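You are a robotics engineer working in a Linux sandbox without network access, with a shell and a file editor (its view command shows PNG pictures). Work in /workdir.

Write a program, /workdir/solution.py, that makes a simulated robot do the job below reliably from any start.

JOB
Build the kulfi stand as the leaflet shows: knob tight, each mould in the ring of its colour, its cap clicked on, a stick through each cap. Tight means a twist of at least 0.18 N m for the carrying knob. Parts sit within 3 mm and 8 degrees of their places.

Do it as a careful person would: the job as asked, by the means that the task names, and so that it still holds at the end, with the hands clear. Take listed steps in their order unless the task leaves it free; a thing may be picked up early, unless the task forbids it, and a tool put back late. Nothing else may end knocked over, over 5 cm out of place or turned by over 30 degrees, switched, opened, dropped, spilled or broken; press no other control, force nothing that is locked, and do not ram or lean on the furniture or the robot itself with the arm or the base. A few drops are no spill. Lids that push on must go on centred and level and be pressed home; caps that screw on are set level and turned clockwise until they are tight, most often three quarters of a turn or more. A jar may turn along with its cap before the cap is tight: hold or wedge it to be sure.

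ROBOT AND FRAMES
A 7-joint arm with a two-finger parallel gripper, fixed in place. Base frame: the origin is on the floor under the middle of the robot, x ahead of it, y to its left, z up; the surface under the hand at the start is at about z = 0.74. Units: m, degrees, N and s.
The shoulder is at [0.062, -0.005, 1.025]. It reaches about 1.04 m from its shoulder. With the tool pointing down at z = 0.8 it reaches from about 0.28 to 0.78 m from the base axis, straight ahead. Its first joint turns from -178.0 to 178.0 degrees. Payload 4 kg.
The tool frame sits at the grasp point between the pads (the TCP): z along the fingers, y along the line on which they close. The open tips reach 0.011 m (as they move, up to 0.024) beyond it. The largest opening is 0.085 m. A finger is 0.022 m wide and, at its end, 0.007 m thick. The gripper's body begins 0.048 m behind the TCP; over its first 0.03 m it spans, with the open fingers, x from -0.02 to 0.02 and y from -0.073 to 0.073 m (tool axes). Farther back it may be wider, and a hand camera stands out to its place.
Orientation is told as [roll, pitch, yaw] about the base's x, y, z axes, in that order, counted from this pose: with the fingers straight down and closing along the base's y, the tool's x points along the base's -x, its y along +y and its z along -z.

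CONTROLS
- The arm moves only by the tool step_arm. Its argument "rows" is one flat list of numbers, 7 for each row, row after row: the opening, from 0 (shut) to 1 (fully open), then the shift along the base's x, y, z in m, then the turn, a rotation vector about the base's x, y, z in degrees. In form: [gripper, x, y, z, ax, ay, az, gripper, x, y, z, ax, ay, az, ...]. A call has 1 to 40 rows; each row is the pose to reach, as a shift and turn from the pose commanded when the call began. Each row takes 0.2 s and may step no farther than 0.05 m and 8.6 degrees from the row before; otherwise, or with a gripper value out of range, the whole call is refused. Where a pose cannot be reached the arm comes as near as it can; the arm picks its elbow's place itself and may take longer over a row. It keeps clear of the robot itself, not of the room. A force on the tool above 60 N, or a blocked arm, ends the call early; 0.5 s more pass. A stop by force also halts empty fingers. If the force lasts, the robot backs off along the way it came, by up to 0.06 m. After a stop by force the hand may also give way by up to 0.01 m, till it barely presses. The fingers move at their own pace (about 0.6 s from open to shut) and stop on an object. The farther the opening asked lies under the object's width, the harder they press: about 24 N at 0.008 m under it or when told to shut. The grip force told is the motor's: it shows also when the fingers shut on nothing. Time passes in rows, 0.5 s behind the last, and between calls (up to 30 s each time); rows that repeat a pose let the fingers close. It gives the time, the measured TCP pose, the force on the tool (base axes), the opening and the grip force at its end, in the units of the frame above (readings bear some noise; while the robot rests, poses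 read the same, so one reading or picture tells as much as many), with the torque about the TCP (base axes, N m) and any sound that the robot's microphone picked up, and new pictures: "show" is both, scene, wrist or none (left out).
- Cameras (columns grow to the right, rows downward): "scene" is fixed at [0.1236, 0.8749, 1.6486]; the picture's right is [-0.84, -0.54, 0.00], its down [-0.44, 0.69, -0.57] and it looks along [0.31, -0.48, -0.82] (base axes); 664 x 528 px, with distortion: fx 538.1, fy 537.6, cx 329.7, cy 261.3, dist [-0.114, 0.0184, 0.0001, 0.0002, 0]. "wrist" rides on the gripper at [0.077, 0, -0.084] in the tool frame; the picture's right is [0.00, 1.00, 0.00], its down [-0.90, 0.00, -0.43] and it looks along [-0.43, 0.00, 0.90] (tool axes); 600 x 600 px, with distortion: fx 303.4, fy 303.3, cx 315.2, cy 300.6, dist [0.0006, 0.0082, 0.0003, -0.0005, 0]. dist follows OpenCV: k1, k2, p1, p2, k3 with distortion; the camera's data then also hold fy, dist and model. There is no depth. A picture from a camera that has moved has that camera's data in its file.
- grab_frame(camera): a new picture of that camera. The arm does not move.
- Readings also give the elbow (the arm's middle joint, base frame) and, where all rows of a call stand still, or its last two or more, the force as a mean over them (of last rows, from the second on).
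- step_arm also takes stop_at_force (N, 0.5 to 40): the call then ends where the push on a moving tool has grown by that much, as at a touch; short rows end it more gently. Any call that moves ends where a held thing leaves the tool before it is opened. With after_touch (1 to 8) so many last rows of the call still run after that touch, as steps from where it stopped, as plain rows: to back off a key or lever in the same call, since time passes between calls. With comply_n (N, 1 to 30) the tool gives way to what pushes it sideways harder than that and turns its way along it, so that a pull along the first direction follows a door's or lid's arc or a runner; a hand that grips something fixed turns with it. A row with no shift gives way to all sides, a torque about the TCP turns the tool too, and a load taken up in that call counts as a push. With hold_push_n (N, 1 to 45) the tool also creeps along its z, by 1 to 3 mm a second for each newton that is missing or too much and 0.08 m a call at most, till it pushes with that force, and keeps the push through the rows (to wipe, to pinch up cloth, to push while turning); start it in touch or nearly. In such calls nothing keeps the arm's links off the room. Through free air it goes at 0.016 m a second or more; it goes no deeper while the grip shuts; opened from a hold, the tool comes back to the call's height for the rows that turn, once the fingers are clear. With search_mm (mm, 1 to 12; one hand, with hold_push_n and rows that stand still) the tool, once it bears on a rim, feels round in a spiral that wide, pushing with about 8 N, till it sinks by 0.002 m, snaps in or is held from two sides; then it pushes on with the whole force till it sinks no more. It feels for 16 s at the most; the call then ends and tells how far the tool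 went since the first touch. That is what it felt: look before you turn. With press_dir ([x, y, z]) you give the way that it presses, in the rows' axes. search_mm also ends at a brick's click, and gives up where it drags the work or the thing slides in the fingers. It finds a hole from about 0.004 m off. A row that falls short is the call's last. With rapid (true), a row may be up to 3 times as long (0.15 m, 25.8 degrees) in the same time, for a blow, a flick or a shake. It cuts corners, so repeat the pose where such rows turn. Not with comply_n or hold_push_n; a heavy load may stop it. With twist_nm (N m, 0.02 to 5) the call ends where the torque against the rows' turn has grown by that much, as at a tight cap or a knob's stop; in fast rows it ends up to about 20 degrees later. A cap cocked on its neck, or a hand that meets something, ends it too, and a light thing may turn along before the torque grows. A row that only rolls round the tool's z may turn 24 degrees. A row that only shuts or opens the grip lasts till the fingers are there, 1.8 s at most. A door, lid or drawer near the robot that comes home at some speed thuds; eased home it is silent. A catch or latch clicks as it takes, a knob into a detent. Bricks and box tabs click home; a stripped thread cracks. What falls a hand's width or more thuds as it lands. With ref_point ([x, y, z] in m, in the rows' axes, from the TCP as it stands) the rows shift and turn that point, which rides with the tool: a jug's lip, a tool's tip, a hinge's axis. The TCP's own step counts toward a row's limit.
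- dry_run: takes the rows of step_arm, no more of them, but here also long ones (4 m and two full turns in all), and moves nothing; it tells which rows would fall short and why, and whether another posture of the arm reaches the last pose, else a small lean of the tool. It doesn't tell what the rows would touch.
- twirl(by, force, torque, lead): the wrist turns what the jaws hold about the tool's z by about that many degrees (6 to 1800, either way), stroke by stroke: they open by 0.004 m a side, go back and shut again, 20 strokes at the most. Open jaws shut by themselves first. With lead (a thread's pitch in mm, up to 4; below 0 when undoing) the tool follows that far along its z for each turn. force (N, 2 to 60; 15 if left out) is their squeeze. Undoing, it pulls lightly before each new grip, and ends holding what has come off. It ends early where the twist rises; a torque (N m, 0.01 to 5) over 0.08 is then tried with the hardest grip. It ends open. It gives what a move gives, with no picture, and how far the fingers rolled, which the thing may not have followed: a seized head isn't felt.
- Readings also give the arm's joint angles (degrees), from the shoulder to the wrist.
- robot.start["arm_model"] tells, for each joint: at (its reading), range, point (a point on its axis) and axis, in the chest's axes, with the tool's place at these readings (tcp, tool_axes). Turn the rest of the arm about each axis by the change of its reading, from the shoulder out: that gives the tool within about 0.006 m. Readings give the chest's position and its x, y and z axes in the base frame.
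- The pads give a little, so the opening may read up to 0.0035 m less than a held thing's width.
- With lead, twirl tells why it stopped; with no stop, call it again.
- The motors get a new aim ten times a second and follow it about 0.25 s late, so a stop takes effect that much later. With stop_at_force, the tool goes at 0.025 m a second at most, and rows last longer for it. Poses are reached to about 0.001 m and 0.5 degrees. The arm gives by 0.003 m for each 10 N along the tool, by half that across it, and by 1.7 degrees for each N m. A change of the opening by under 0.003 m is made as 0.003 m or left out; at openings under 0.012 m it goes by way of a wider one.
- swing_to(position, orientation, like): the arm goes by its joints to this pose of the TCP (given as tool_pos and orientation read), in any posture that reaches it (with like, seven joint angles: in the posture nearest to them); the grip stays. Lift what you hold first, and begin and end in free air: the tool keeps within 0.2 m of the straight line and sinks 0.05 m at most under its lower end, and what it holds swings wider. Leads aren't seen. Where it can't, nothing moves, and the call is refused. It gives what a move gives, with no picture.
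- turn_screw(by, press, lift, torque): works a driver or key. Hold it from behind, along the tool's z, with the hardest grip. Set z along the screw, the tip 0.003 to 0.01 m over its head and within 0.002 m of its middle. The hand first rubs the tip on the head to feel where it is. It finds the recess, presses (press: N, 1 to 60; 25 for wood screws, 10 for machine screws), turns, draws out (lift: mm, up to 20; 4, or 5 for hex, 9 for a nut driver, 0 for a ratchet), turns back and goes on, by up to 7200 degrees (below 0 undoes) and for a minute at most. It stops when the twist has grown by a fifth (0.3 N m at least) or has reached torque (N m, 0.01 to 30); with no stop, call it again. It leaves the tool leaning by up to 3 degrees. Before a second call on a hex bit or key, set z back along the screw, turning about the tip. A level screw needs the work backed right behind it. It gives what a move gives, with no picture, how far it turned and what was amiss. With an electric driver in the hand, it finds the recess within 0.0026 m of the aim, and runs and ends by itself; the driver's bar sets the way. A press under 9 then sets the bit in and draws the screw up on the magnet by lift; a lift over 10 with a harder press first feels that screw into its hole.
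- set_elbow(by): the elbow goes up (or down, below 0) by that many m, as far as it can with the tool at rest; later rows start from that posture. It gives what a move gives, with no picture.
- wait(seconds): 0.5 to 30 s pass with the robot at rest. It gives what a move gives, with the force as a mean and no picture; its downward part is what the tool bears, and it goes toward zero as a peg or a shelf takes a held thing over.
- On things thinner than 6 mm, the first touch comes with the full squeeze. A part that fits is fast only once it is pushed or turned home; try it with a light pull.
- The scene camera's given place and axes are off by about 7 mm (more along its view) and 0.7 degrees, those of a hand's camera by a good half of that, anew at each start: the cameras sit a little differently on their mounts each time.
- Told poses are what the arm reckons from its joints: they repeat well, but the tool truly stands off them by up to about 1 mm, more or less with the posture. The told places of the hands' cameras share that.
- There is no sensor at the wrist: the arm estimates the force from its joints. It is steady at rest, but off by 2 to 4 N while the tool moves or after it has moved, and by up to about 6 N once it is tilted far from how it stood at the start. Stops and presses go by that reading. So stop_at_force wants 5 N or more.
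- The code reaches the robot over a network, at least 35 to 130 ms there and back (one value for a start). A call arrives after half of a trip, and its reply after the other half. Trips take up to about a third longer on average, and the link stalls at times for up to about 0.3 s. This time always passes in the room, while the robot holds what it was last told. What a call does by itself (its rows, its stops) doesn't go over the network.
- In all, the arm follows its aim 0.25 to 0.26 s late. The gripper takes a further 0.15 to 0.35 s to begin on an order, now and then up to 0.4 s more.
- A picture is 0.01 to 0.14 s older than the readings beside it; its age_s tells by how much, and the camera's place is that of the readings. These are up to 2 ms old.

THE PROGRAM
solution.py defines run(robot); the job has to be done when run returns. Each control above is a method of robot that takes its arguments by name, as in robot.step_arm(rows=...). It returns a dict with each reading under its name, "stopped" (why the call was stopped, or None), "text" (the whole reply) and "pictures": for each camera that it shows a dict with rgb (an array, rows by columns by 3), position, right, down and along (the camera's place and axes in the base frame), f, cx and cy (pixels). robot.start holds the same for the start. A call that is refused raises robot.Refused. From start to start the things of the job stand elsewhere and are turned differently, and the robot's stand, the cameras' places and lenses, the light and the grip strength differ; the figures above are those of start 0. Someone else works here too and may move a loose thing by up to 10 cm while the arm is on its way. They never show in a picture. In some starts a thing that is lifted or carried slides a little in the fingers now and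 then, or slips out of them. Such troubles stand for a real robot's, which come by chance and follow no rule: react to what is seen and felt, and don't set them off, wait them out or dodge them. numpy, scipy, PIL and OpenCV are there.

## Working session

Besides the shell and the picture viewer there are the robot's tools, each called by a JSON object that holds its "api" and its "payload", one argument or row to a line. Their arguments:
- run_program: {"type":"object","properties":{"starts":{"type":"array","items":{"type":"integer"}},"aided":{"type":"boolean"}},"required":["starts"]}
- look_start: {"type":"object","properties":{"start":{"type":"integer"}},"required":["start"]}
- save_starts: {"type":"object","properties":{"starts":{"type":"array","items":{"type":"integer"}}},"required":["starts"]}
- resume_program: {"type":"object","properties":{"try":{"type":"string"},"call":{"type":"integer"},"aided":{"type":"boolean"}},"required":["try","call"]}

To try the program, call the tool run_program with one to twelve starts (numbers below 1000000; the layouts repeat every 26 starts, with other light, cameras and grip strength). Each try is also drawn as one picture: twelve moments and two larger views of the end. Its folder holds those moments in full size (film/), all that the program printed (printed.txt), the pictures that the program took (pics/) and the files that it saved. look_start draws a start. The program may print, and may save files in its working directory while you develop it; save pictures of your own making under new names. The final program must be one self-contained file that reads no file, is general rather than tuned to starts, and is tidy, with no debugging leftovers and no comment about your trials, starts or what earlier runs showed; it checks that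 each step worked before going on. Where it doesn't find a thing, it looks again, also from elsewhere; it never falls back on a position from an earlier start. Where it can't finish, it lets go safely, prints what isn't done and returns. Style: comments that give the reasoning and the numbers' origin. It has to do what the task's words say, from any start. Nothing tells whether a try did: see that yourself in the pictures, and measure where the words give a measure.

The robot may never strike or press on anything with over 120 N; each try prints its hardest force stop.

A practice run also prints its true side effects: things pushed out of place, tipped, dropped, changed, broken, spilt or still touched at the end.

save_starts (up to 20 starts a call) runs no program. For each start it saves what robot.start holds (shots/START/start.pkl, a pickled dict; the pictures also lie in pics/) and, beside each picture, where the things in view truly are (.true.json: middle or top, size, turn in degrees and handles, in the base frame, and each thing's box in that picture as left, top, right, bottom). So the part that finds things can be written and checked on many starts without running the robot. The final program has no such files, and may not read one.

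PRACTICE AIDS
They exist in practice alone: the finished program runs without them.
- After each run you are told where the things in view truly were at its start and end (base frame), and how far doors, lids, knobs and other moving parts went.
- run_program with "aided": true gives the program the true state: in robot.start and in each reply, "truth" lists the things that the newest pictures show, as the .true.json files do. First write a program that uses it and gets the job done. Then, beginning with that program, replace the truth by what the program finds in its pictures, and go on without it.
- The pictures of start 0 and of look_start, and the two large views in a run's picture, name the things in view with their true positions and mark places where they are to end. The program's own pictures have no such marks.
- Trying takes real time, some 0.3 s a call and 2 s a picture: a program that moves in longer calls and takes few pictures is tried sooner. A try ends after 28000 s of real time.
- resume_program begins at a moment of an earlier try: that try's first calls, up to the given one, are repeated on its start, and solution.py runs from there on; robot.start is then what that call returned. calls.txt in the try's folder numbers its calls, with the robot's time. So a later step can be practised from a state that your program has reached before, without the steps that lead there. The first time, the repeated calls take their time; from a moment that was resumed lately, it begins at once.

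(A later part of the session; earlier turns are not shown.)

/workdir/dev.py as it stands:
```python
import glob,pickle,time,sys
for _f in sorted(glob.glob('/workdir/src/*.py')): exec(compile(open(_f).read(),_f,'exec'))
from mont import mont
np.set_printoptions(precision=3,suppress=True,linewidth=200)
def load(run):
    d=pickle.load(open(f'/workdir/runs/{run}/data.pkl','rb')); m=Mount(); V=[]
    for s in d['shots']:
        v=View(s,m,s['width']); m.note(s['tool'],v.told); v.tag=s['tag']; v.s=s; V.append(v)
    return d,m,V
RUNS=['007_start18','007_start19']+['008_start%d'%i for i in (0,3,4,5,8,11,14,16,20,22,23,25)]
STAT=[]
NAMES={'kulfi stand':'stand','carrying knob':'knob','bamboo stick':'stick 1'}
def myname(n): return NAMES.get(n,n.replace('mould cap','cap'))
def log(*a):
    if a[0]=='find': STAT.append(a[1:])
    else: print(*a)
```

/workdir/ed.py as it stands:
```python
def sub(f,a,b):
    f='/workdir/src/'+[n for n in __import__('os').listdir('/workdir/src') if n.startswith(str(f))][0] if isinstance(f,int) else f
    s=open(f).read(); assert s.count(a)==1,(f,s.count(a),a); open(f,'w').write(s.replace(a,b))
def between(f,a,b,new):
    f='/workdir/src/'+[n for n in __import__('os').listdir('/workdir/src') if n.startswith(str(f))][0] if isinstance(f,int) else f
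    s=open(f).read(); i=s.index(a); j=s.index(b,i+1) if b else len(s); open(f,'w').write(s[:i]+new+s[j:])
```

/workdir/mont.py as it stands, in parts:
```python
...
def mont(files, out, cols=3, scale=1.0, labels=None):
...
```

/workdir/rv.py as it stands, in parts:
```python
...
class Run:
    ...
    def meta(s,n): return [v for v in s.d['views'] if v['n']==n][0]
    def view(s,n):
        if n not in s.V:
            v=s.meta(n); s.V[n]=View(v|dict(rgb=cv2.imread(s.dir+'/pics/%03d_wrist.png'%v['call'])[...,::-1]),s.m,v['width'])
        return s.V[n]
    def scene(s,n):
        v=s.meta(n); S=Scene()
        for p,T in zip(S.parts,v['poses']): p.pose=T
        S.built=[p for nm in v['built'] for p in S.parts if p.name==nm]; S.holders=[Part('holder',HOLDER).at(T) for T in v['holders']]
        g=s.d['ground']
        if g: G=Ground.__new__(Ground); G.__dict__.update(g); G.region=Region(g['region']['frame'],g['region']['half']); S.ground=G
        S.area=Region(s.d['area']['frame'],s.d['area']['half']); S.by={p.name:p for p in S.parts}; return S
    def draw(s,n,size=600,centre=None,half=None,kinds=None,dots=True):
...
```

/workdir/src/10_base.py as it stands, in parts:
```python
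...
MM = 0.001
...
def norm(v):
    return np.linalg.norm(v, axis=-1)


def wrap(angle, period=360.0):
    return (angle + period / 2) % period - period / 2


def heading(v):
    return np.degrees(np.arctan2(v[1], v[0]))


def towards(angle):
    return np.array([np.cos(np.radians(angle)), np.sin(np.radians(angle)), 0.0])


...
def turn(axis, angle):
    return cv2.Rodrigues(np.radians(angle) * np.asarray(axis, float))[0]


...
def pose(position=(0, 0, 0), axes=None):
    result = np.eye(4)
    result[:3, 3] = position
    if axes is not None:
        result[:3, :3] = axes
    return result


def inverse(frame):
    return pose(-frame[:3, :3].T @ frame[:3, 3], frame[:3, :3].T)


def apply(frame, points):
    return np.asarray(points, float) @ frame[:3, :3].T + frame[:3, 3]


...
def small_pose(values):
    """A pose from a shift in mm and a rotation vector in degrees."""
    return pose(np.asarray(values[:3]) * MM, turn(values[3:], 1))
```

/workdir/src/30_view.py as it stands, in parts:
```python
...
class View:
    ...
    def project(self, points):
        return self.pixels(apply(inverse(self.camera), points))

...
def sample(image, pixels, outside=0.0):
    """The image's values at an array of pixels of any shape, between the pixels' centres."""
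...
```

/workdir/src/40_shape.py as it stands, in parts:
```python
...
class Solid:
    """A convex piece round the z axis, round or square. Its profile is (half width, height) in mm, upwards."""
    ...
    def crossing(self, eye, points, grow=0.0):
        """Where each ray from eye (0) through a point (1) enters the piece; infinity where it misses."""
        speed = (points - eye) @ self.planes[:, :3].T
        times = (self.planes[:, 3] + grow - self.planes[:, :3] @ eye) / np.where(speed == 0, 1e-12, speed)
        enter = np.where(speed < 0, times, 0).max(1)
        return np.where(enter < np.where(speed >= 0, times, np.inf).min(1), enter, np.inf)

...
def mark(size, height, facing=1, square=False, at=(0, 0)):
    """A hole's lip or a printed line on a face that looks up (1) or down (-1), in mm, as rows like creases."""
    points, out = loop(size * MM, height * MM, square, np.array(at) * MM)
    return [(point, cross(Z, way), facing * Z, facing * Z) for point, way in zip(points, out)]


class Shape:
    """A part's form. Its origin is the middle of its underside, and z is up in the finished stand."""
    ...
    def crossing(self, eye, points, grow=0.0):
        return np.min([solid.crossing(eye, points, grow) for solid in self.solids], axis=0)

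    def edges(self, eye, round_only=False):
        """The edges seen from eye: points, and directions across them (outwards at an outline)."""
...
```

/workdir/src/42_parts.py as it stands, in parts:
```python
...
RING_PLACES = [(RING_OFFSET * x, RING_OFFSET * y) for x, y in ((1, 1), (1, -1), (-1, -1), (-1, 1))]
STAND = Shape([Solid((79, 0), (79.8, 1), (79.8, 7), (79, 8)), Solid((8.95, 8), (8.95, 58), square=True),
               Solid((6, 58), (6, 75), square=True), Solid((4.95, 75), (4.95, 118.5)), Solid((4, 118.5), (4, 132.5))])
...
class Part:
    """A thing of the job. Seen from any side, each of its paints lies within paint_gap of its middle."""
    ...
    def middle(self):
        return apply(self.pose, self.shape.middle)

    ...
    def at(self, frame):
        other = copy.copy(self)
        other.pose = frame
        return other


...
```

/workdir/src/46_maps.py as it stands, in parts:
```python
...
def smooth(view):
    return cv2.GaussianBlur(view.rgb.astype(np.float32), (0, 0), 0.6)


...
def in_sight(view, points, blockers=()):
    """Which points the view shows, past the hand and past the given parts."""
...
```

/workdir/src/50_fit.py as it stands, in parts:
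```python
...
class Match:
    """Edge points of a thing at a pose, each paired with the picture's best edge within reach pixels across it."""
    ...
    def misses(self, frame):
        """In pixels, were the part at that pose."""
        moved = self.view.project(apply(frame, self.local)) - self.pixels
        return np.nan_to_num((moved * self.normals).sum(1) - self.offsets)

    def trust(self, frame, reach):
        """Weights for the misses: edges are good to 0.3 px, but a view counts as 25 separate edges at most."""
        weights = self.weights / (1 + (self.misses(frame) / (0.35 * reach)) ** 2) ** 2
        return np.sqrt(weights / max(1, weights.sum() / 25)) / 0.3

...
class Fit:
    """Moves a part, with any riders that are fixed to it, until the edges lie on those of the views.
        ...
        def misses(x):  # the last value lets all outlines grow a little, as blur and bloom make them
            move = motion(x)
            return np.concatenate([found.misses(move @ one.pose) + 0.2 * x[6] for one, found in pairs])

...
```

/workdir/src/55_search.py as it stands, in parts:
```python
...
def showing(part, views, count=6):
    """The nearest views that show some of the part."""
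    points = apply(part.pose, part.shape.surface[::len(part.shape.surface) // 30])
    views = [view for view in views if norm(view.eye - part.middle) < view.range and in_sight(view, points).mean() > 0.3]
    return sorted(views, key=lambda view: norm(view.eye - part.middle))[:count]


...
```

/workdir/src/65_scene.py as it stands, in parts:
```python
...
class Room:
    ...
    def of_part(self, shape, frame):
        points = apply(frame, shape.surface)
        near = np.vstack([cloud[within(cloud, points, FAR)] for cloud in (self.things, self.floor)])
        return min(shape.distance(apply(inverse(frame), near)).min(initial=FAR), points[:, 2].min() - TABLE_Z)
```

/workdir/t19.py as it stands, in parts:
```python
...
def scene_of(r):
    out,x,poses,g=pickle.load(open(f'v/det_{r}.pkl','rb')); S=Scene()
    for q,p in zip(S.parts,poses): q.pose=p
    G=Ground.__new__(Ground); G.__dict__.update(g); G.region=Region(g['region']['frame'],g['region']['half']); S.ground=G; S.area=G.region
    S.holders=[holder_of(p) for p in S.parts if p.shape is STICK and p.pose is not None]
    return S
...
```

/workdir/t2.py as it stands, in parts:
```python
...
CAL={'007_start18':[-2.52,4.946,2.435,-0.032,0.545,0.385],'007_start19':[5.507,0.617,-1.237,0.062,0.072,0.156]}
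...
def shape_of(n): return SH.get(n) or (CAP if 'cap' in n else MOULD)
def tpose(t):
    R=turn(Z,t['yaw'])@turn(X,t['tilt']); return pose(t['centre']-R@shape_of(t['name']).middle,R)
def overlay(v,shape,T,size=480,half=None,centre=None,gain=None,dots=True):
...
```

```bash
cd /workdir && export OMP_NUM_THREADS=1 OPENBLAS_NUM_THREADS=1 && python - <<'E'
from ed import *
sub('/workdir/rv.py',"s.dir+'/pics/%03d_wrist.png'%v['call']","sorted(glob.glob(s.dir+'/pics/*_wrist.png'),key=lambda f:int(f.split('/')[-1].split('_')[0]))[n]")
E
head -12 runs/009_start1/calls.txt | cut -c1-150; python - <<'E'
from rv import *
R=Run('1'); R0=Run('0')
mont([R.draw(12,560),R.draw(13,560),R.draw(16,560),R0.draw(35,560)],'v/a.png',2)
E
```

```text
1 7.1 s swing_to
2 14.0 s step_arm
3 14.7 s step_arm
4 20.7 s step_arm
5 21.5 s step_arm
6 22.4 s step_arm
7 28.4 s step_arm
8 29.2 s step_arm
9 30.4 s step_arm
10 37.2 s step_arm
11 37.9 s step_arm
12 44.3 s step_arm
```

View /workdir/v/a.png

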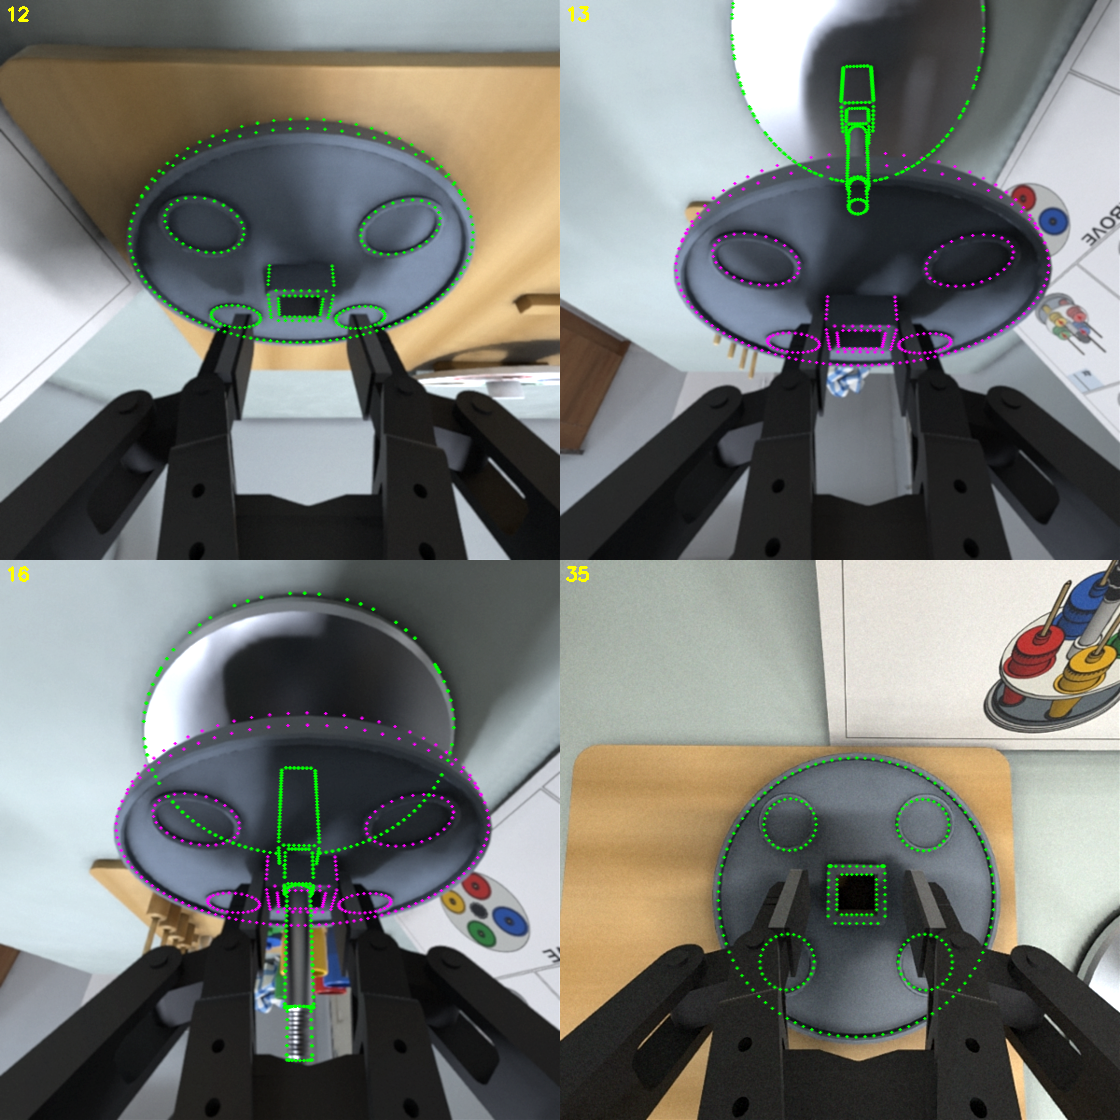

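```bash
cd /workdir && export OMP_NUM_THREADS=1 OPENBLAS_NUM_THREADS=1 && python - <<'E'
from rv import *
R=Run('1'); R0=Run('0'); R4=Run('4')
print([ (s[0],s[1]) for s in R4.d['snaps']])
def g(im): return (255*(im/255.)**0.6).astype(np.uint8)
n4=R4.d['snaps'][-1][1]
mont([g(R.draw(12,600,half=85,dots=False)),g(R0.draw(35,600,half=85,dots=False)),g(R4.draw(n4,600,half=85,dots=False)),g(R.draw(13,600,centre=(0,0,70),half=40,dots=False))],'v/a.png',2)
E
```

```text
[('close', 11), ('close', 12)]
```

View /workdir/v/a.png

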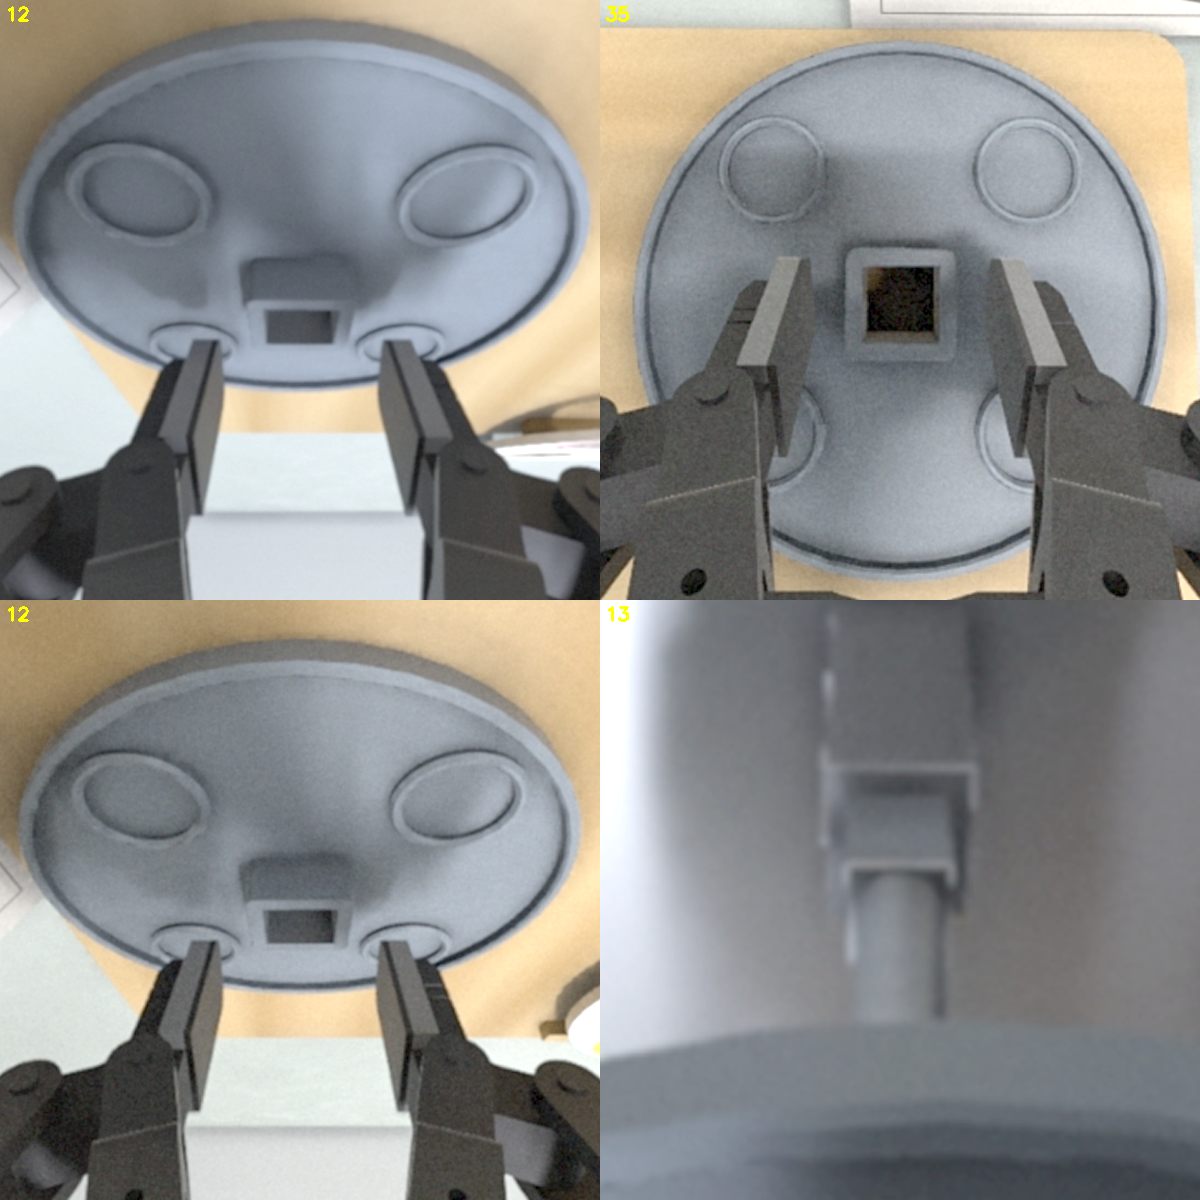

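```bash
cd /workdir && for s in 0 4; do grep -v "find \|posture\|confirm" runs/009_start$s/log.txt | sed 's/|\?joints allow[^]]*\]//' | grep -A14 "== drip" | cut -c1-210; cat runs/009_start$s/printed.txt | tail -5 | cut -c1-300; done
```

```text
 212.3 == drip dish final cost 3.3 slant 30 w 27/41 tcp [-7.  0. 31.] call 79
 231.2    call 80 step_arm {} 
 232.1    call 81 step_arm {'show': 'wrist'} mean force: [1.64, 0.92, 2.09]
 232.1    close pic 34 [-0.4  0.2 -0.7  0.   0.  -0.1] sup 0.63 seen 0.80 err [ 0.   0.  -0.5] tilt 0.0/0
 233.3    call 82 step_arm {} 
 234.2    call 83 step_arm {'show': 'wrist'} mean force: [-0.34, 1.59, 0.94]
 234.2    close pic 35 [-0.5 -0.3 -3.6  0.   0.   0.3] sup 0.69 seen 1.52 err [-0.4 -0.3 -4.1] tilt 0.0/0
 236.0    call 84 step_arm {'stop_at_force': 7.0} 
 236.0    at grasp [0.01 0.36 1.68] F [0.  1.7 4. ]
 237.9    call 85 step_arm {} mean force: [0.34, 2.29, 4.74]
 237.9    closed 27.9 22.7 F [1.  3.  5.1]
 239.5    call 86 step_arm {} 
 241.1    call 87 step_arm {} |stopped in row 6: the held thing left the tool; the commanded pose is now the measured one
 241.1 Traceback (most recent call last):
  File "solution.py", line 1892, in run
EXC Setback('the arm stopped short (stopped in row 6: the held thing left the tool; the commanded pose is now the measured one)')
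  68.7 == drip dish final cost 3.2 slant -30 w 27/41 tcp [-0. -7. 31.] call 26
 105.5    call 27 step_arm {} 
 106.2    call 28 step_arm {'show': 'wrist'} mean force: [0.59, 1.05, -0.78]
 106.2    close pic 11 [-0.3  0.6 -0.7  0.   0.  -0.2] sup 0.64 seen 1.00 err [-0.   0.7 -1.2] tilt 0.0/0
 107.5    call 29 step_arm {} 
 108.3    call 30 step_arm {'show': 'wrist'} mean force: [0.22, 0.9, 0.19]
 108.3    close pic 12 [-0.1 -0.2  0.5  0.   0.  -0.1] sup 0.54 seen 1.89 err [-0.1  0.5 -0.7] tilt 0.0/0
 110.1    call 31 step_arm {'stop_at_force': 7.0} 
 110.1    at grasp [-0.61 -0.32  0.3 ] F [1.5 0.6 0.9]
 111.5    call 32 step_arm {} mean force: [1.56, 1.13, 1.13]
 111.5    closed 28.0 25.4 F [1.6 1.3 1.2]
 113.0    call 33 step_arm {} |stopped in row 5: the held thing left the tool; the commanded pose is now the measured one
 113.0 Traceback (most recent call last):
  File "solution.py", line 1892, in run
    try: _run(robot)
EXC Setback('the drip dish is not in the fingers')
```

```bash
cd /workdir && cat t4.py | head -70; cat t2.py | head -40
```

```text
from t2 import *
def dims(builder,p0,names,items,spread,cal=False):
    # items: (pose, views, blockers); joint fit of dims
    p=np.array(p0,float)
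    for it in range(5):
        S=builder(*p); alt=[builder(*(p+1e-4*e)) for e in np.eye(len(p))]
        rows=[];res=[]
        for k,I in enumerate(items):
            f=Fit(Part('',S,None,I[0]),I[1],spread,(3,2) if it==0 else (2,),I[2]); I[0]=f.pose
            for M in f.matches:
                if len(M.local)==0: continue
                v=M.view; eye=apply(inverse(f.pose),v.eye); w=M.trust(f.pose,4 if it<2 else 2); r=M.misses(f.pose)
                J=np.zeros((len(r),len(p)+6*len(items)))
                for j,A in enumerate(alt):
                    l=A.edges(eye)[0]; dd,ii=cKDTree(l).query(M.local); q=np.where(dd[:,None]<1e-6,l[ii],M.local)
                    J[:,j]=((v.project(apply(f.pose,q))-M.pixels)*M.normals).sum(1)/1e-4
                an=pose(f.part.middle)
                for j in range(6): J[:,len(p)+6*k+j]=(M.misses(an@small_pose(np.eye(6)[j]*1e-3*spread[j])@inverse(an)@f.pose)-r)/1e-3
                rows.append(J*w[:,None]); res.append(r*w)
        J=np.vstack(rows); r=np.concatenate(res); C=np.linalg.inv(J.T@J+np.eye(J.shape[1])*0.3)
        p-=(C@J.T@r)[:len(p)]
    print(' '.join(f'{n}={x:.2f}({s:.2f})' for n,x,s in zip(names.split(),p,np.sqrt(np.diag(C)))),'sup %.2f'%f.support)
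    for I in items: print('    ',I[0][:3,3]*1e3,heading(I[0][:,0]).round(1),I[0][:3,2])
    return builder(*p)
D={}
for r in CAL:
    d,m,V=load(r); m.correction=small_pose(CAL[r]); D[r]=(d,V[:30] if '19' in r else V[:38])
def items(*names,far=0.3):
    out=[]
    for d,V in D.values():
        P=[Part(t['name'],shape_of(t['name']),None,tpose(t)) for t in d['truth'] if t['tilt'] in(0,180)]
        for p in P:
            if any(p.name.endswith(n) for n in names):
                vs=[v for v in V if norm(v.eye-p.middle)<far and in_sight(v,p.middle[None])[0]]
                if len(vs)>2: out.append([p.pose,vs,[o for o in P if o is not p]])
    return out
if __name__=='__main__':
  sp=(3,3,3,.1,.1,3)
  dims(lambda R,h,a,ha,b,hb,c,hc,t,ht:Shape([Solid((R,0),(R,h)),Solid((a,h),(a,ha),square=True),Solid((b,ha),(b,hb),square=True),Solid((c,hb),(c,hc)),Solid((t,hc),(t,ht))]),[80,8,9,58,6,76,5,119,4,133],'R h a ha b hb c hc t ht',items('stand'),sp)
  dims(lambda R,h,a,ha,b,o,r1,r2:Shape([Solid((R,0),(R,h)),Solid((a,h),(a,ha))],[mark(b,ha,square=True)]+[mark(s,h,at=np.array(at)*o/RING_OFFSET) for at in RING_PLACES for s in(r1,r2)]),[80,4,12,19,6.5,36,22.2,27.2],'R h a ha b o r1 r2',items('plate'),(3,3,3,1,1,3))
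  dims(lambda R,h,a,ha,b,o,r1:Shape([Solid((R,0),(R,h)),Solid((a,3),(a,ha),square=True)],[mark(b,ha,square=True)]+[mark(r1,h,at=np.array(at)*o/RING_OFFSET) for at in RING_PLACES]),[73,5,13,18,9.5,36,14.2],'R h a ha b o r1',items('dish'),sp)
  dims(lambda R,h,b:Shape([Solid((R,0),(R,h))],[mark(b,h)]),[9,43,5.5],'R h b',items('tube'),sp)
  dims(lambda R,h,a,ha,b:Shape([Solid((R,0),(R,h)),Solid((a,h),(a,ha))],[mark(b,0,-1)]),[10.1,14,16.6,32,4.3],'R h a ha b',items('knob'),sp)
  dims(lambda R,h,a,ha,b:Shape([Solid((R,0),(R,h)),Solid((a,h),(a,ha))],[mark(b,ha)]),[23.9,12,7,20,3.5],'R h a ha b',items('cap'),sp)
  dims(lambda R,h,a,a2,ha,b:Shape([Solid((R,0),(a,h),(a2,ha))],[mark(b,ha)]),[11.1,44,20.1,20.4,72,18.1],'R h a a2 ha b',items('mould'),sp)
from dev import *
CAL={'007_start18':[-2.52,4.946,2.435,-0.032,0.545,0.385],'007_start19':[5.507,0.617,-1.237,0.062,0.072,0.156]}
SH={'kulfi stand':STAND,'drip dish':DISH,'holder plate':PLATE,'spacer tube':SPACER,'carrying knob':KNOB,'bamboo stick':STICK}
def shape_of(n): return SH.get(n) or (CAP if 'cap' in n else MOULD)
def tpose(t):
    R=turn(Z,t['yaw'])@turn(X,t['tilt']); return pose(t['centre']-R@shape_of(t['name']).middle,R)
def overlay(v,shape,T,size=480,half=None,centre=None,gain=None,dots=True):
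    c3=apply(T,shape.middle if centre is None else centre); c=v.project(c3)
    if not np.isfinite(c).all(): return np.zeros((size,size,3),np.uint8)
    h=(half or shape.bound*1.1)*v.focal[0]/norm(c3-v.eye); s=size/2/h
    M=np.array([[s,0,size/2-s*c[0]],[0,s,size/2-s*c[1]]])
    im=cv2.warpAffine(v.rgb[...,::-1],M,(size,size),flags=cv2.INTER_CUBIC)
    im=cv2.convertScaleAbs(im,alpha=gain or 230/max(np.percentile(im,95),30))
    p,a=shape.edges(apply(inverse(T),v.eye)); o=np.ones(len(p))
    if dots:
      for q,oo in zip(v.project(apply(T,p))*s+M[:,2],o):
        if np.isfinite(q).all(): cv2.circle(im,(int(q[0]*16),int(q[1]*16)),18,(255,0,255) if oo else (255,255,0),-1,cv2.LINE_AA,4)
    return im
if __name__=='__main__':
    r='007_start18'; d,m,V=load(r); m.correction=small_pose(CAL[r]); ims=[]
    for n,h,c in (('kulfi stand',0.075,[0,0,.07]),('drip dish',None,None),('holder plate',None,None)):
        t=[t for t in d['truth'] if t['name']==n][0]
        ims+=[overlay(v,shape_of(n),tpose(t),half=h,centre=c) for v in V if v.tag==n]
    mont(ims,'v/a.png',4)
```

```bash
cd /workdir && export OMP_NUM_THREADS=1 OPENBLAS_NUM_THREADS=1 && cat > dm.py <<'E'
from rv import *
from t2 import *
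def dims(builder,p0,names,items,spread):
    p=np.array(p0,float)
    for it in range(6):
        S=builder(*p); alt=[builder(*(p+1e-4*e)) for e in np.eye(len(p))]
        rows=[];res=[];sup=[]
        for k,I in enumerate(items):
            f=Fit(Part('',S).at(I[0]),I[1],spread,(2,1.5),I[2]); I[0]=f.pose; sup.append(f.support)
            for v in I[1]:
                M=Match.of_part(f.part,v,2 if it<3 else 1.5,I[2])
                if len(M.local)==0: continue
                eye=apply(inverse(f.pose),v.eye); w=M.trust(f.pose,3 if it<3 else 2); r=M.misses(f.pose)
                J=np.zeros((len(r),len(p)+6*len(items)))
                for j,A in enumerate(alt):
                    l=A.edges(eye)[0]; dd,ii=cKDTree(l).query(M.local); q=np.where(dd[:,None]<1e-6,l[ii],M.local)
                    J[:,j]=((v.project(apply(f.pose,q))-M.pixels)*M.normals).sum(1)/1e-4
                an=pose(f.part.middle)
                for j in range(6): J[:,len(p)+6*k+j]=(M.misses(an@small_pose(np.eye(6)[j]*1e-3*spread[j])@inverse(an)@f.pose)-r)/1e-3
                rows.append(np.nan_to_num(J*w[:,None])); res.append(r*w)
        J=np.vstack(rows); r=np.concatenate(res); C=np.linalg.inv(J.T@J+np.eye(J.shape[1])*0.3)
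        p-=(C@J.T@r)[:len(p)]
    print(' '.join(f'{n}={x:.2f}({s:.2f})' for n,x,s in zip(names.split(),p,np.sqrt(np.diag(C)))),'sup',np.round(sup,2))
    print('   z',[round(I[0][2,3]*1e3,1) for I in items])
    return builder(*p)
D={}
for r in CAL:
    d,m,V=load(r); m.correction=small_pose(CAL[r]); D[r]=(d,V[:30] if '19' in r else V[:38])
def items(*names,far=0.3):
    out=[]
    for d,V in D.values():
        P=[Part(t['name'],shape_of(t['name'])).at(tpose(t)) for t in d['truth'] if t['tilt'] in(0,180)]
        for p in P:
            if any(p.name.endswith(n) for n in names):
                vs=[v for v in V if norm(v.eye-p.middle)<far and in_sight(v,p.middle[None])[0]]
                if len(vs)>2: out.append([p.pose,vs,[o for o in P if o is not p]])
    return out
def run_items(run,name,ns,tn):
    R=Run(run); t=[t for n in range(1,11) for t in R.meta(n)['truth'] if t['name']==name][0]
    p=Part('',shape_of(name)).at(tpose(t))
    return [p.pose,showing(p,[R.view(n) for n in range(1,11)],4)+[R.view(n) for n in ns],[]]
E
cat > t21.py <<'E'
from dm import *
I=items('dish')+[run_items('009_start0','drip dish',(34,35),0),run_items('009_start1','drip dish',(11,12),0),run_items('009_start4','drip dish',(11,12),0)]
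b=lambda R,h,ri,a,ha,b,r1,r2,hr:Shape([Solid((R,0),(R,h)),Solid((a,3),(a,ha),square=True)],[mark(ri,h),mark(b,ha,square=True)]+[mark(r,hr,at=at) for at in RING_PLACES for r in (r1,r2)])
S=dims(b,[73,5,70.4,13.7,18,9.65,13.3,14.9,4.8],'R h ri a ha b r1 r2 hr',I,(3,3,1,.1,.1,3))
mont([overlay(I[k][1][-1],S,I[k][0],600) for k in (2,3)],'v/a.png',2)
E
python t21.py
```

```text
R=72.91(0.02) h=6.32(0.08) ri=70.23(0.02) a=13.82(0.03) ha=18.00(0.09) b=9.58(0.02) r1=13.35(1.83) r2=14.85(1.83) hr=4.79(1.83) sup [0.76 0.81 0.73 0.52 0.69]
   z [np.float64(750.4), np.float64(750.2), np.float64(750.1), np.float64(749.1), np.float64(750.3)]
```

View /workdir/v/a.png

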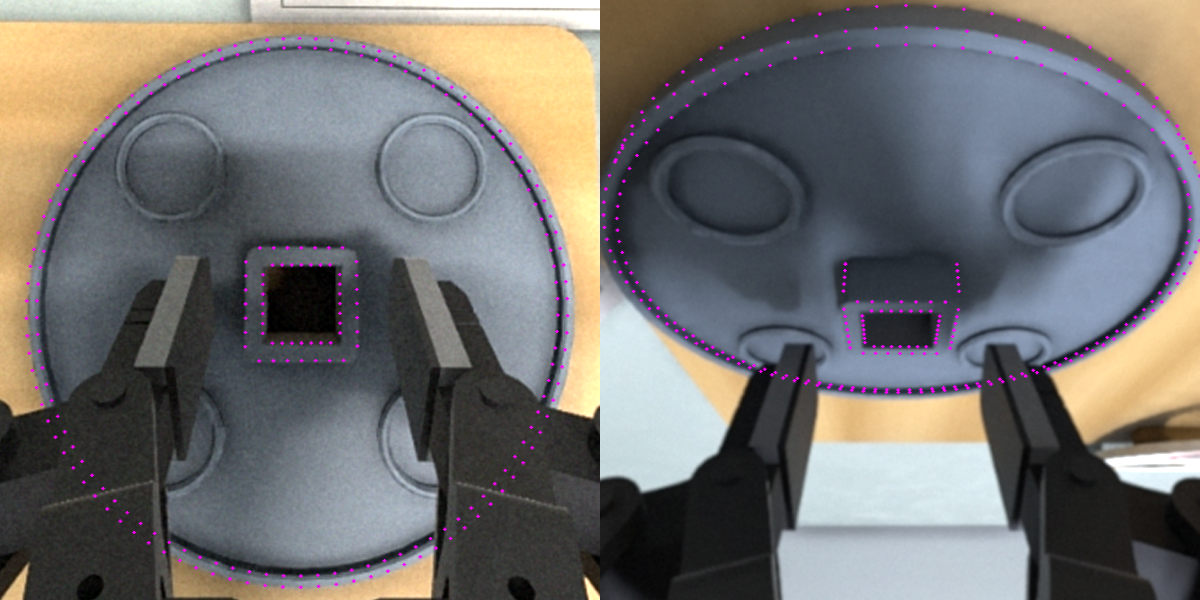

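```bash
cd /workdir && export OMP_NUM_THREADS=1 OPENBLAS_NUM_THREADS=1 && cat > t21.py <<'E'
from dm import *
I=items('stand')
ims=[]
for T,vs,_ in I:
    vs=sorted(vs,key=lambda v:norm(v.eye-T[:3,3]))[:3]
    print([ (apply(inverse(T),v.eye)*1e3).round() for v in vs])
    ims+=[overlay(v,STAND,T,400,half=0.04,centre=[0,0,0.06],dots=False) for v in vs]
mont(ims,'v/a.png',3)
E
python t21.py
```

```text
[array([  8.,   1., 261.]), array([ 45.,  25., 276.]), array([ 77.,  28., 287.])]
[array([  3.,   3., 265.]), array([ 37., -42., 280.]), array([ 33., -72., 289.])]
```

View /workdir/v/a.png

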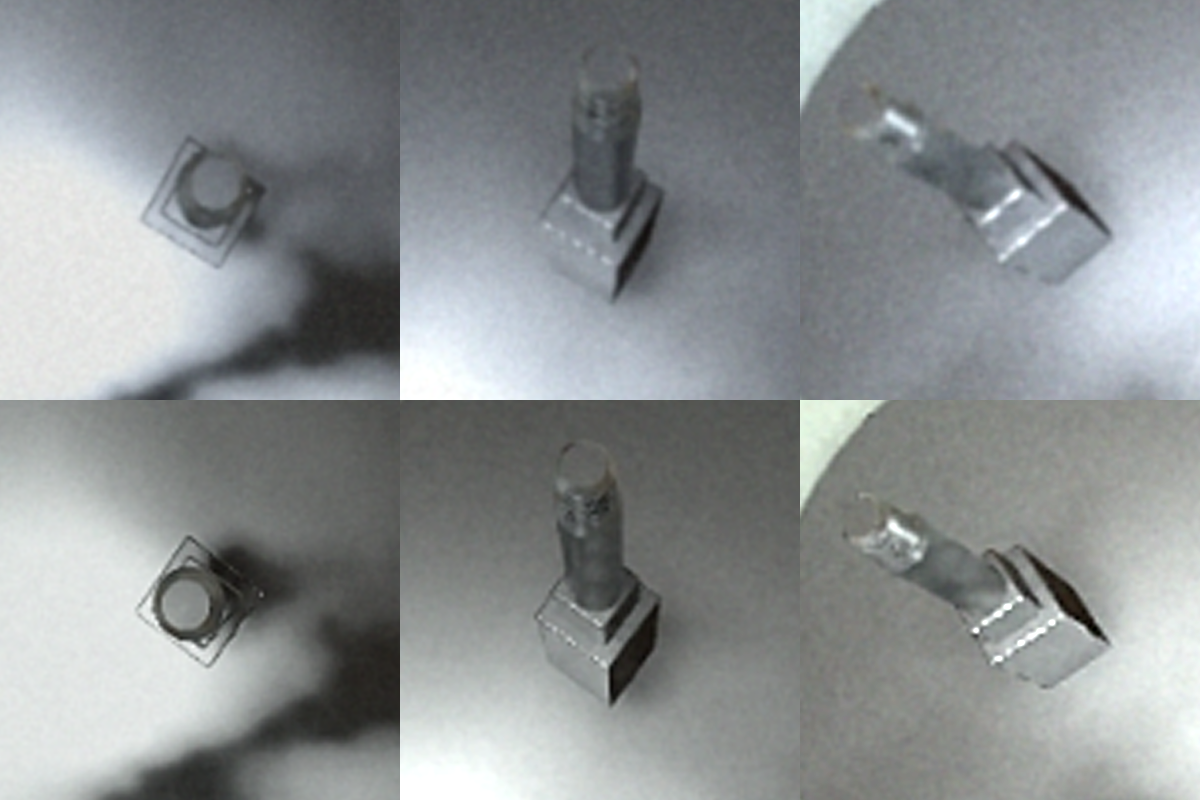

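```bash
cd /workdir && export OMP_NUM_THREADS=1 OPENBLAS_NUM_THREADS=1 && sed -n 1,25p t19.py; cat t12.py
```

```text
from dev import *
def scene_of(r):
    out,x,poses,g=pickle.load(open(f'v/det_{r}.pkl','rb')); S=Scene()
    for q,p in zip(S.parts,poses): q.pose=p
    G=Ground.__new__(Ground); G.__dict__.update(g); G.region=Region(g['region']['frame'],g['region']['half']); S.ground=G; S.area=G.region
    S.holders=[holder_of(p) for p in S.parts if p.shape is STICK and p.pose is not None]
    return S
def rehearse(S,K,quiet=0):
    P=Planner(S,K)
    for grp in (S.parts[1:2],S.parts[2:3],S.parts[3:4],S.parts[4:5],S.parts[5:9],S.parts[9:13],S.parts[13:]):
      for p in sorted(grp,key=lambda p:-K.radius(seat_of(p)[:3,3])):
        for k in range(4):
            if p.pose is None: print('  ',p.name,'MISSING'); p.pose=seat_of(p); break
            t0=time.time(); m,final=P.next_move(p)
            if m.cost==np.inf: print('  ',p.name,'NONE',p.tilt,time.time()-t0); p.pose=seat_of(p); break
            T0,T1=m.start@m.tool,m.goal@m.tool; R=Room(S,[p]); t1=time.time()
            try: way='%.2f'%max(T[2,3] for T in P.route(shifted(T0,.035*Z),shifted(T1,(p.gates[0]+HOVER if final else .02)*Z),lambda T:min(R.of_hand(T,m.width),R.of_part(p.shape,T@inverse(m.tool)))))
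            except Setback: way='NOWAY'
            if m.cost>quiet or not final or way=='NOWAY': print('  %-13s tilt %3.0f r %.2f cost %.1f slant %4.0f w %.0f/%.0f tcp %s lean %2.0f/%2.0f j7 %4.0f/%4.0f room %.0f/%.0f %s %.1fs'%(p.name[-13:],p.tilt,K.radius(p.middle),m.cost,angle_between(m.tool[:3,2],-Z)*np.sign(m.tool[2,0]),m.width/MM,m.opening/MM,np.round([norm(m.tool[:2,3])/MM,m.tool[2,3]/MM]),angle_between(T0[:3,2],-Z),angle_between(T1[:3,2],-Z),K.joints(T0)[6],K.joints(T1)[6],Room(S,[p],p).of_hand(T0,m.opening)/MM,R.of_hand(T1,m.width+LET_GO)/MM,'' if final else 'REST',t1-t0),way,'%.1fs'%(time.time()-t1),flush=True)
            p.pose=m.goal
            if final: break
if __name__=='__main__':
  for a in sys.argv[1:]:
    r='008_start'+a; S=scene_of(r); K=Kinematics(pickle.load(open(f'shots/{a}/start.pkl','rb'))); print(r,'stand r %.2f'%K.radius(S.stand.middle)); rehearse(S,K,3)
from dev import *
for r in ['008_start'+a for a in sys.argv[1:]]:
    t0=time.time(); d,m,V=load(r); calibrate_by_hand(V); m.grey=table_grey(V); K=Kinematics(d['start'])
    A=work_area(V,K); S=Scene(); R=A.grown((.17,.2)); out=[]
    S.locate([p for p in S.parts if p.shape in(DISH,MOULD,PLATE,STAND)],V,R)
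    calibrate_by_parts(V,S.others()); x=np.r_[m.correction[:3,3]/MM,rotvec(m.correction)]; STAT.clear(); S=Scene()
    S.locate(S.parts,V,R); known=S.others()
    for t in d['truth']:
        e=min([norm(p.middle-t['centre'])/MM for p in known if p.name[:5]==myname(t['name'])[:5]]+[999])
        if e>3: print(r,t['name'],round(e,1))
    G=Ground(V,A.grown((.27,.3)),known)
    pickle.dump((out,x,[p.pose for p in S.parts],G.__dict__|dict(region=G.region.__dict__)),open(f'v/det_{r}.pkl','wb'))
```

```bash
cd /workdir && export OMP_NUM_THREADS=1 OPENBLAS_NUM_THREADS=1 && cat > t22.py <<'E'
from rv import *
from t19 import scene_of
def post_turn(stand, views, span=12):
    along, across = np.meshgrid(np.linspace(-0.7, 0.7, 25), np.arange(-2, 2.1, 0.25) * MM)
    angles = np.arange(-span, span+.1, 0.25); sharp = np.zeros(len(angles))
    for view, (size, height), side in itertools.product(views, ((8.95, 8), (8.95, 58), (6, 75)), range(0, 360, 90)):
        middle = size * MM * towards(side) + height * MM * Z
        eye = apply(inverse(stand.pose), view.eye)
        strip = np.stack([across, along * size * MM, 0 * along], -1)
        line = middle + strip[8] @ turn(Z, side).T
        seen = (STAND.crossing(eye, line, -0.4 * MM) > 1) & in_sight(view, apply(stand.pose, line))
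        if seen.mean() > 0.9:
            strips = middle + np.array([strip @ turn(Z, side + a).T for a in angles])
            prof = sample(smooth(view), view.project(apply(stand.pose, strips))).mean((2, 3))
            sharp += np.sqrt(np.sqrt((np.diff(prof, axis=1) ** 2).sum(1)))
    return angles[ndimage.gaussian_filter1d(sharp,4,mode='nearest').argmax()]
if __name__=='__main__':
  for a in (0,3,4,5,8,11,14,16,20,22,23,25):
    r=f'008_start{a}'; d,m,V=load(r); x=pickle.load(open(f'v/det_{r}.pkl','rb'))[1]; m.correction=small_pose(x); S=scene_of(r)
    y=[t for t in d['truth'] if t['name']=='kulfi stand'][0]['yaw']; e=wrap(heading(S.stand.pose[:,0])-y,90)
    vs=showing(S.stand,V)
    print(a,y,'fit %.1f radon %.1f'%(e,e+post_turn(S.stand,vs)),[round(float(e+post_turn(S.stand,[v])),1) for v in vs])
  R=Run('009_start1'); S=R.scene(12); y=[t for t in R.meta(13)['truth'] if t['name']=='kulfi stand'][0]['yaw']; e=wrap(heading(S.stand.pose[:,0])-y,90)
  print(y,e,[e+post_turn(S.stand,[R.view(n)]) for n in (3,7,8,13,14)])
  from dm import items
  for T,vs,_ in items('stand'):
    p=Fit(Part('',STAND).at(T),vs,(2,2,1,0,0,0),(3,2)).part
    print(post_turn(p,vs),[float(post_turn(p,[v])) for v in vs])
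E
python t22.py
```

```text
0 -90.0 fit 0.5 radon -1.2 [-5.0, -2.7, 2.3, -11.5, 12.5, -11.5]
3 -5.0 fit -0.4 radon 3.1 [9.9, 4.4, -1.1, 0.1, 0.9]
4 -90.0 fit 0.8 radon -0.7 [-4.2, 1.1, 1.3, 1.1, -11.2, 12.8]
5 -135.0 fit 0.1 radon 0.3 [-1.7, 0.6, 3.8, 0.3, -8.7, 1.6]
8 -92.0 fit 0.4 radon 0.4 [-0.1, 0.2, 0.2, -2.3, 12.4, 12.4]
11 -90.0 fit -0.3 radon 1.7 [-3.0, 6.7, -10.3, 2.0, 11.7, -12.3]
14 -136.0 fit -0.2 radon -0.2 [0.1, -0.2, 1.3, -1.2, -12.2, 0.3]
16 177.0 fit 0.2 radon 0.4 [12.2, 1.2, 0.2, -0.1, 12.2, -11.8]
20 -175.0 fit -0.4 radon -0.9 [0.6, -2.4, 1.4, -3.1, 11.6, -12.4]
22 -88.0 fit -0.9 radon 0.1 [-0.4, -12.9, 1.8, 0.6, -12.9, 11.1]
23 -91.0 fit -0.3 radon -1.8 [-5.1, -6.1, 2.2, 1.4, -12.3, 11.7]
25 -87.0 fit -1.0 radon -0.8 [-1.3, -13.0, -1.5, 11.0, -13.0, 1.2]
-89.0 0.1970688100724658 [np.float64(5.697068810072466), np.float64(0.1970688100724658), np.float64(-11.802931189927534), np.float64(0.4470688100724658), np.float64(1.9470688100724658)]
1.25 [2.0, 0.75, -12.0, 1.0, 0.75, 1.0, 2.75]
-1.0 [0.25, -6.75, -2.5, 0.25]
```

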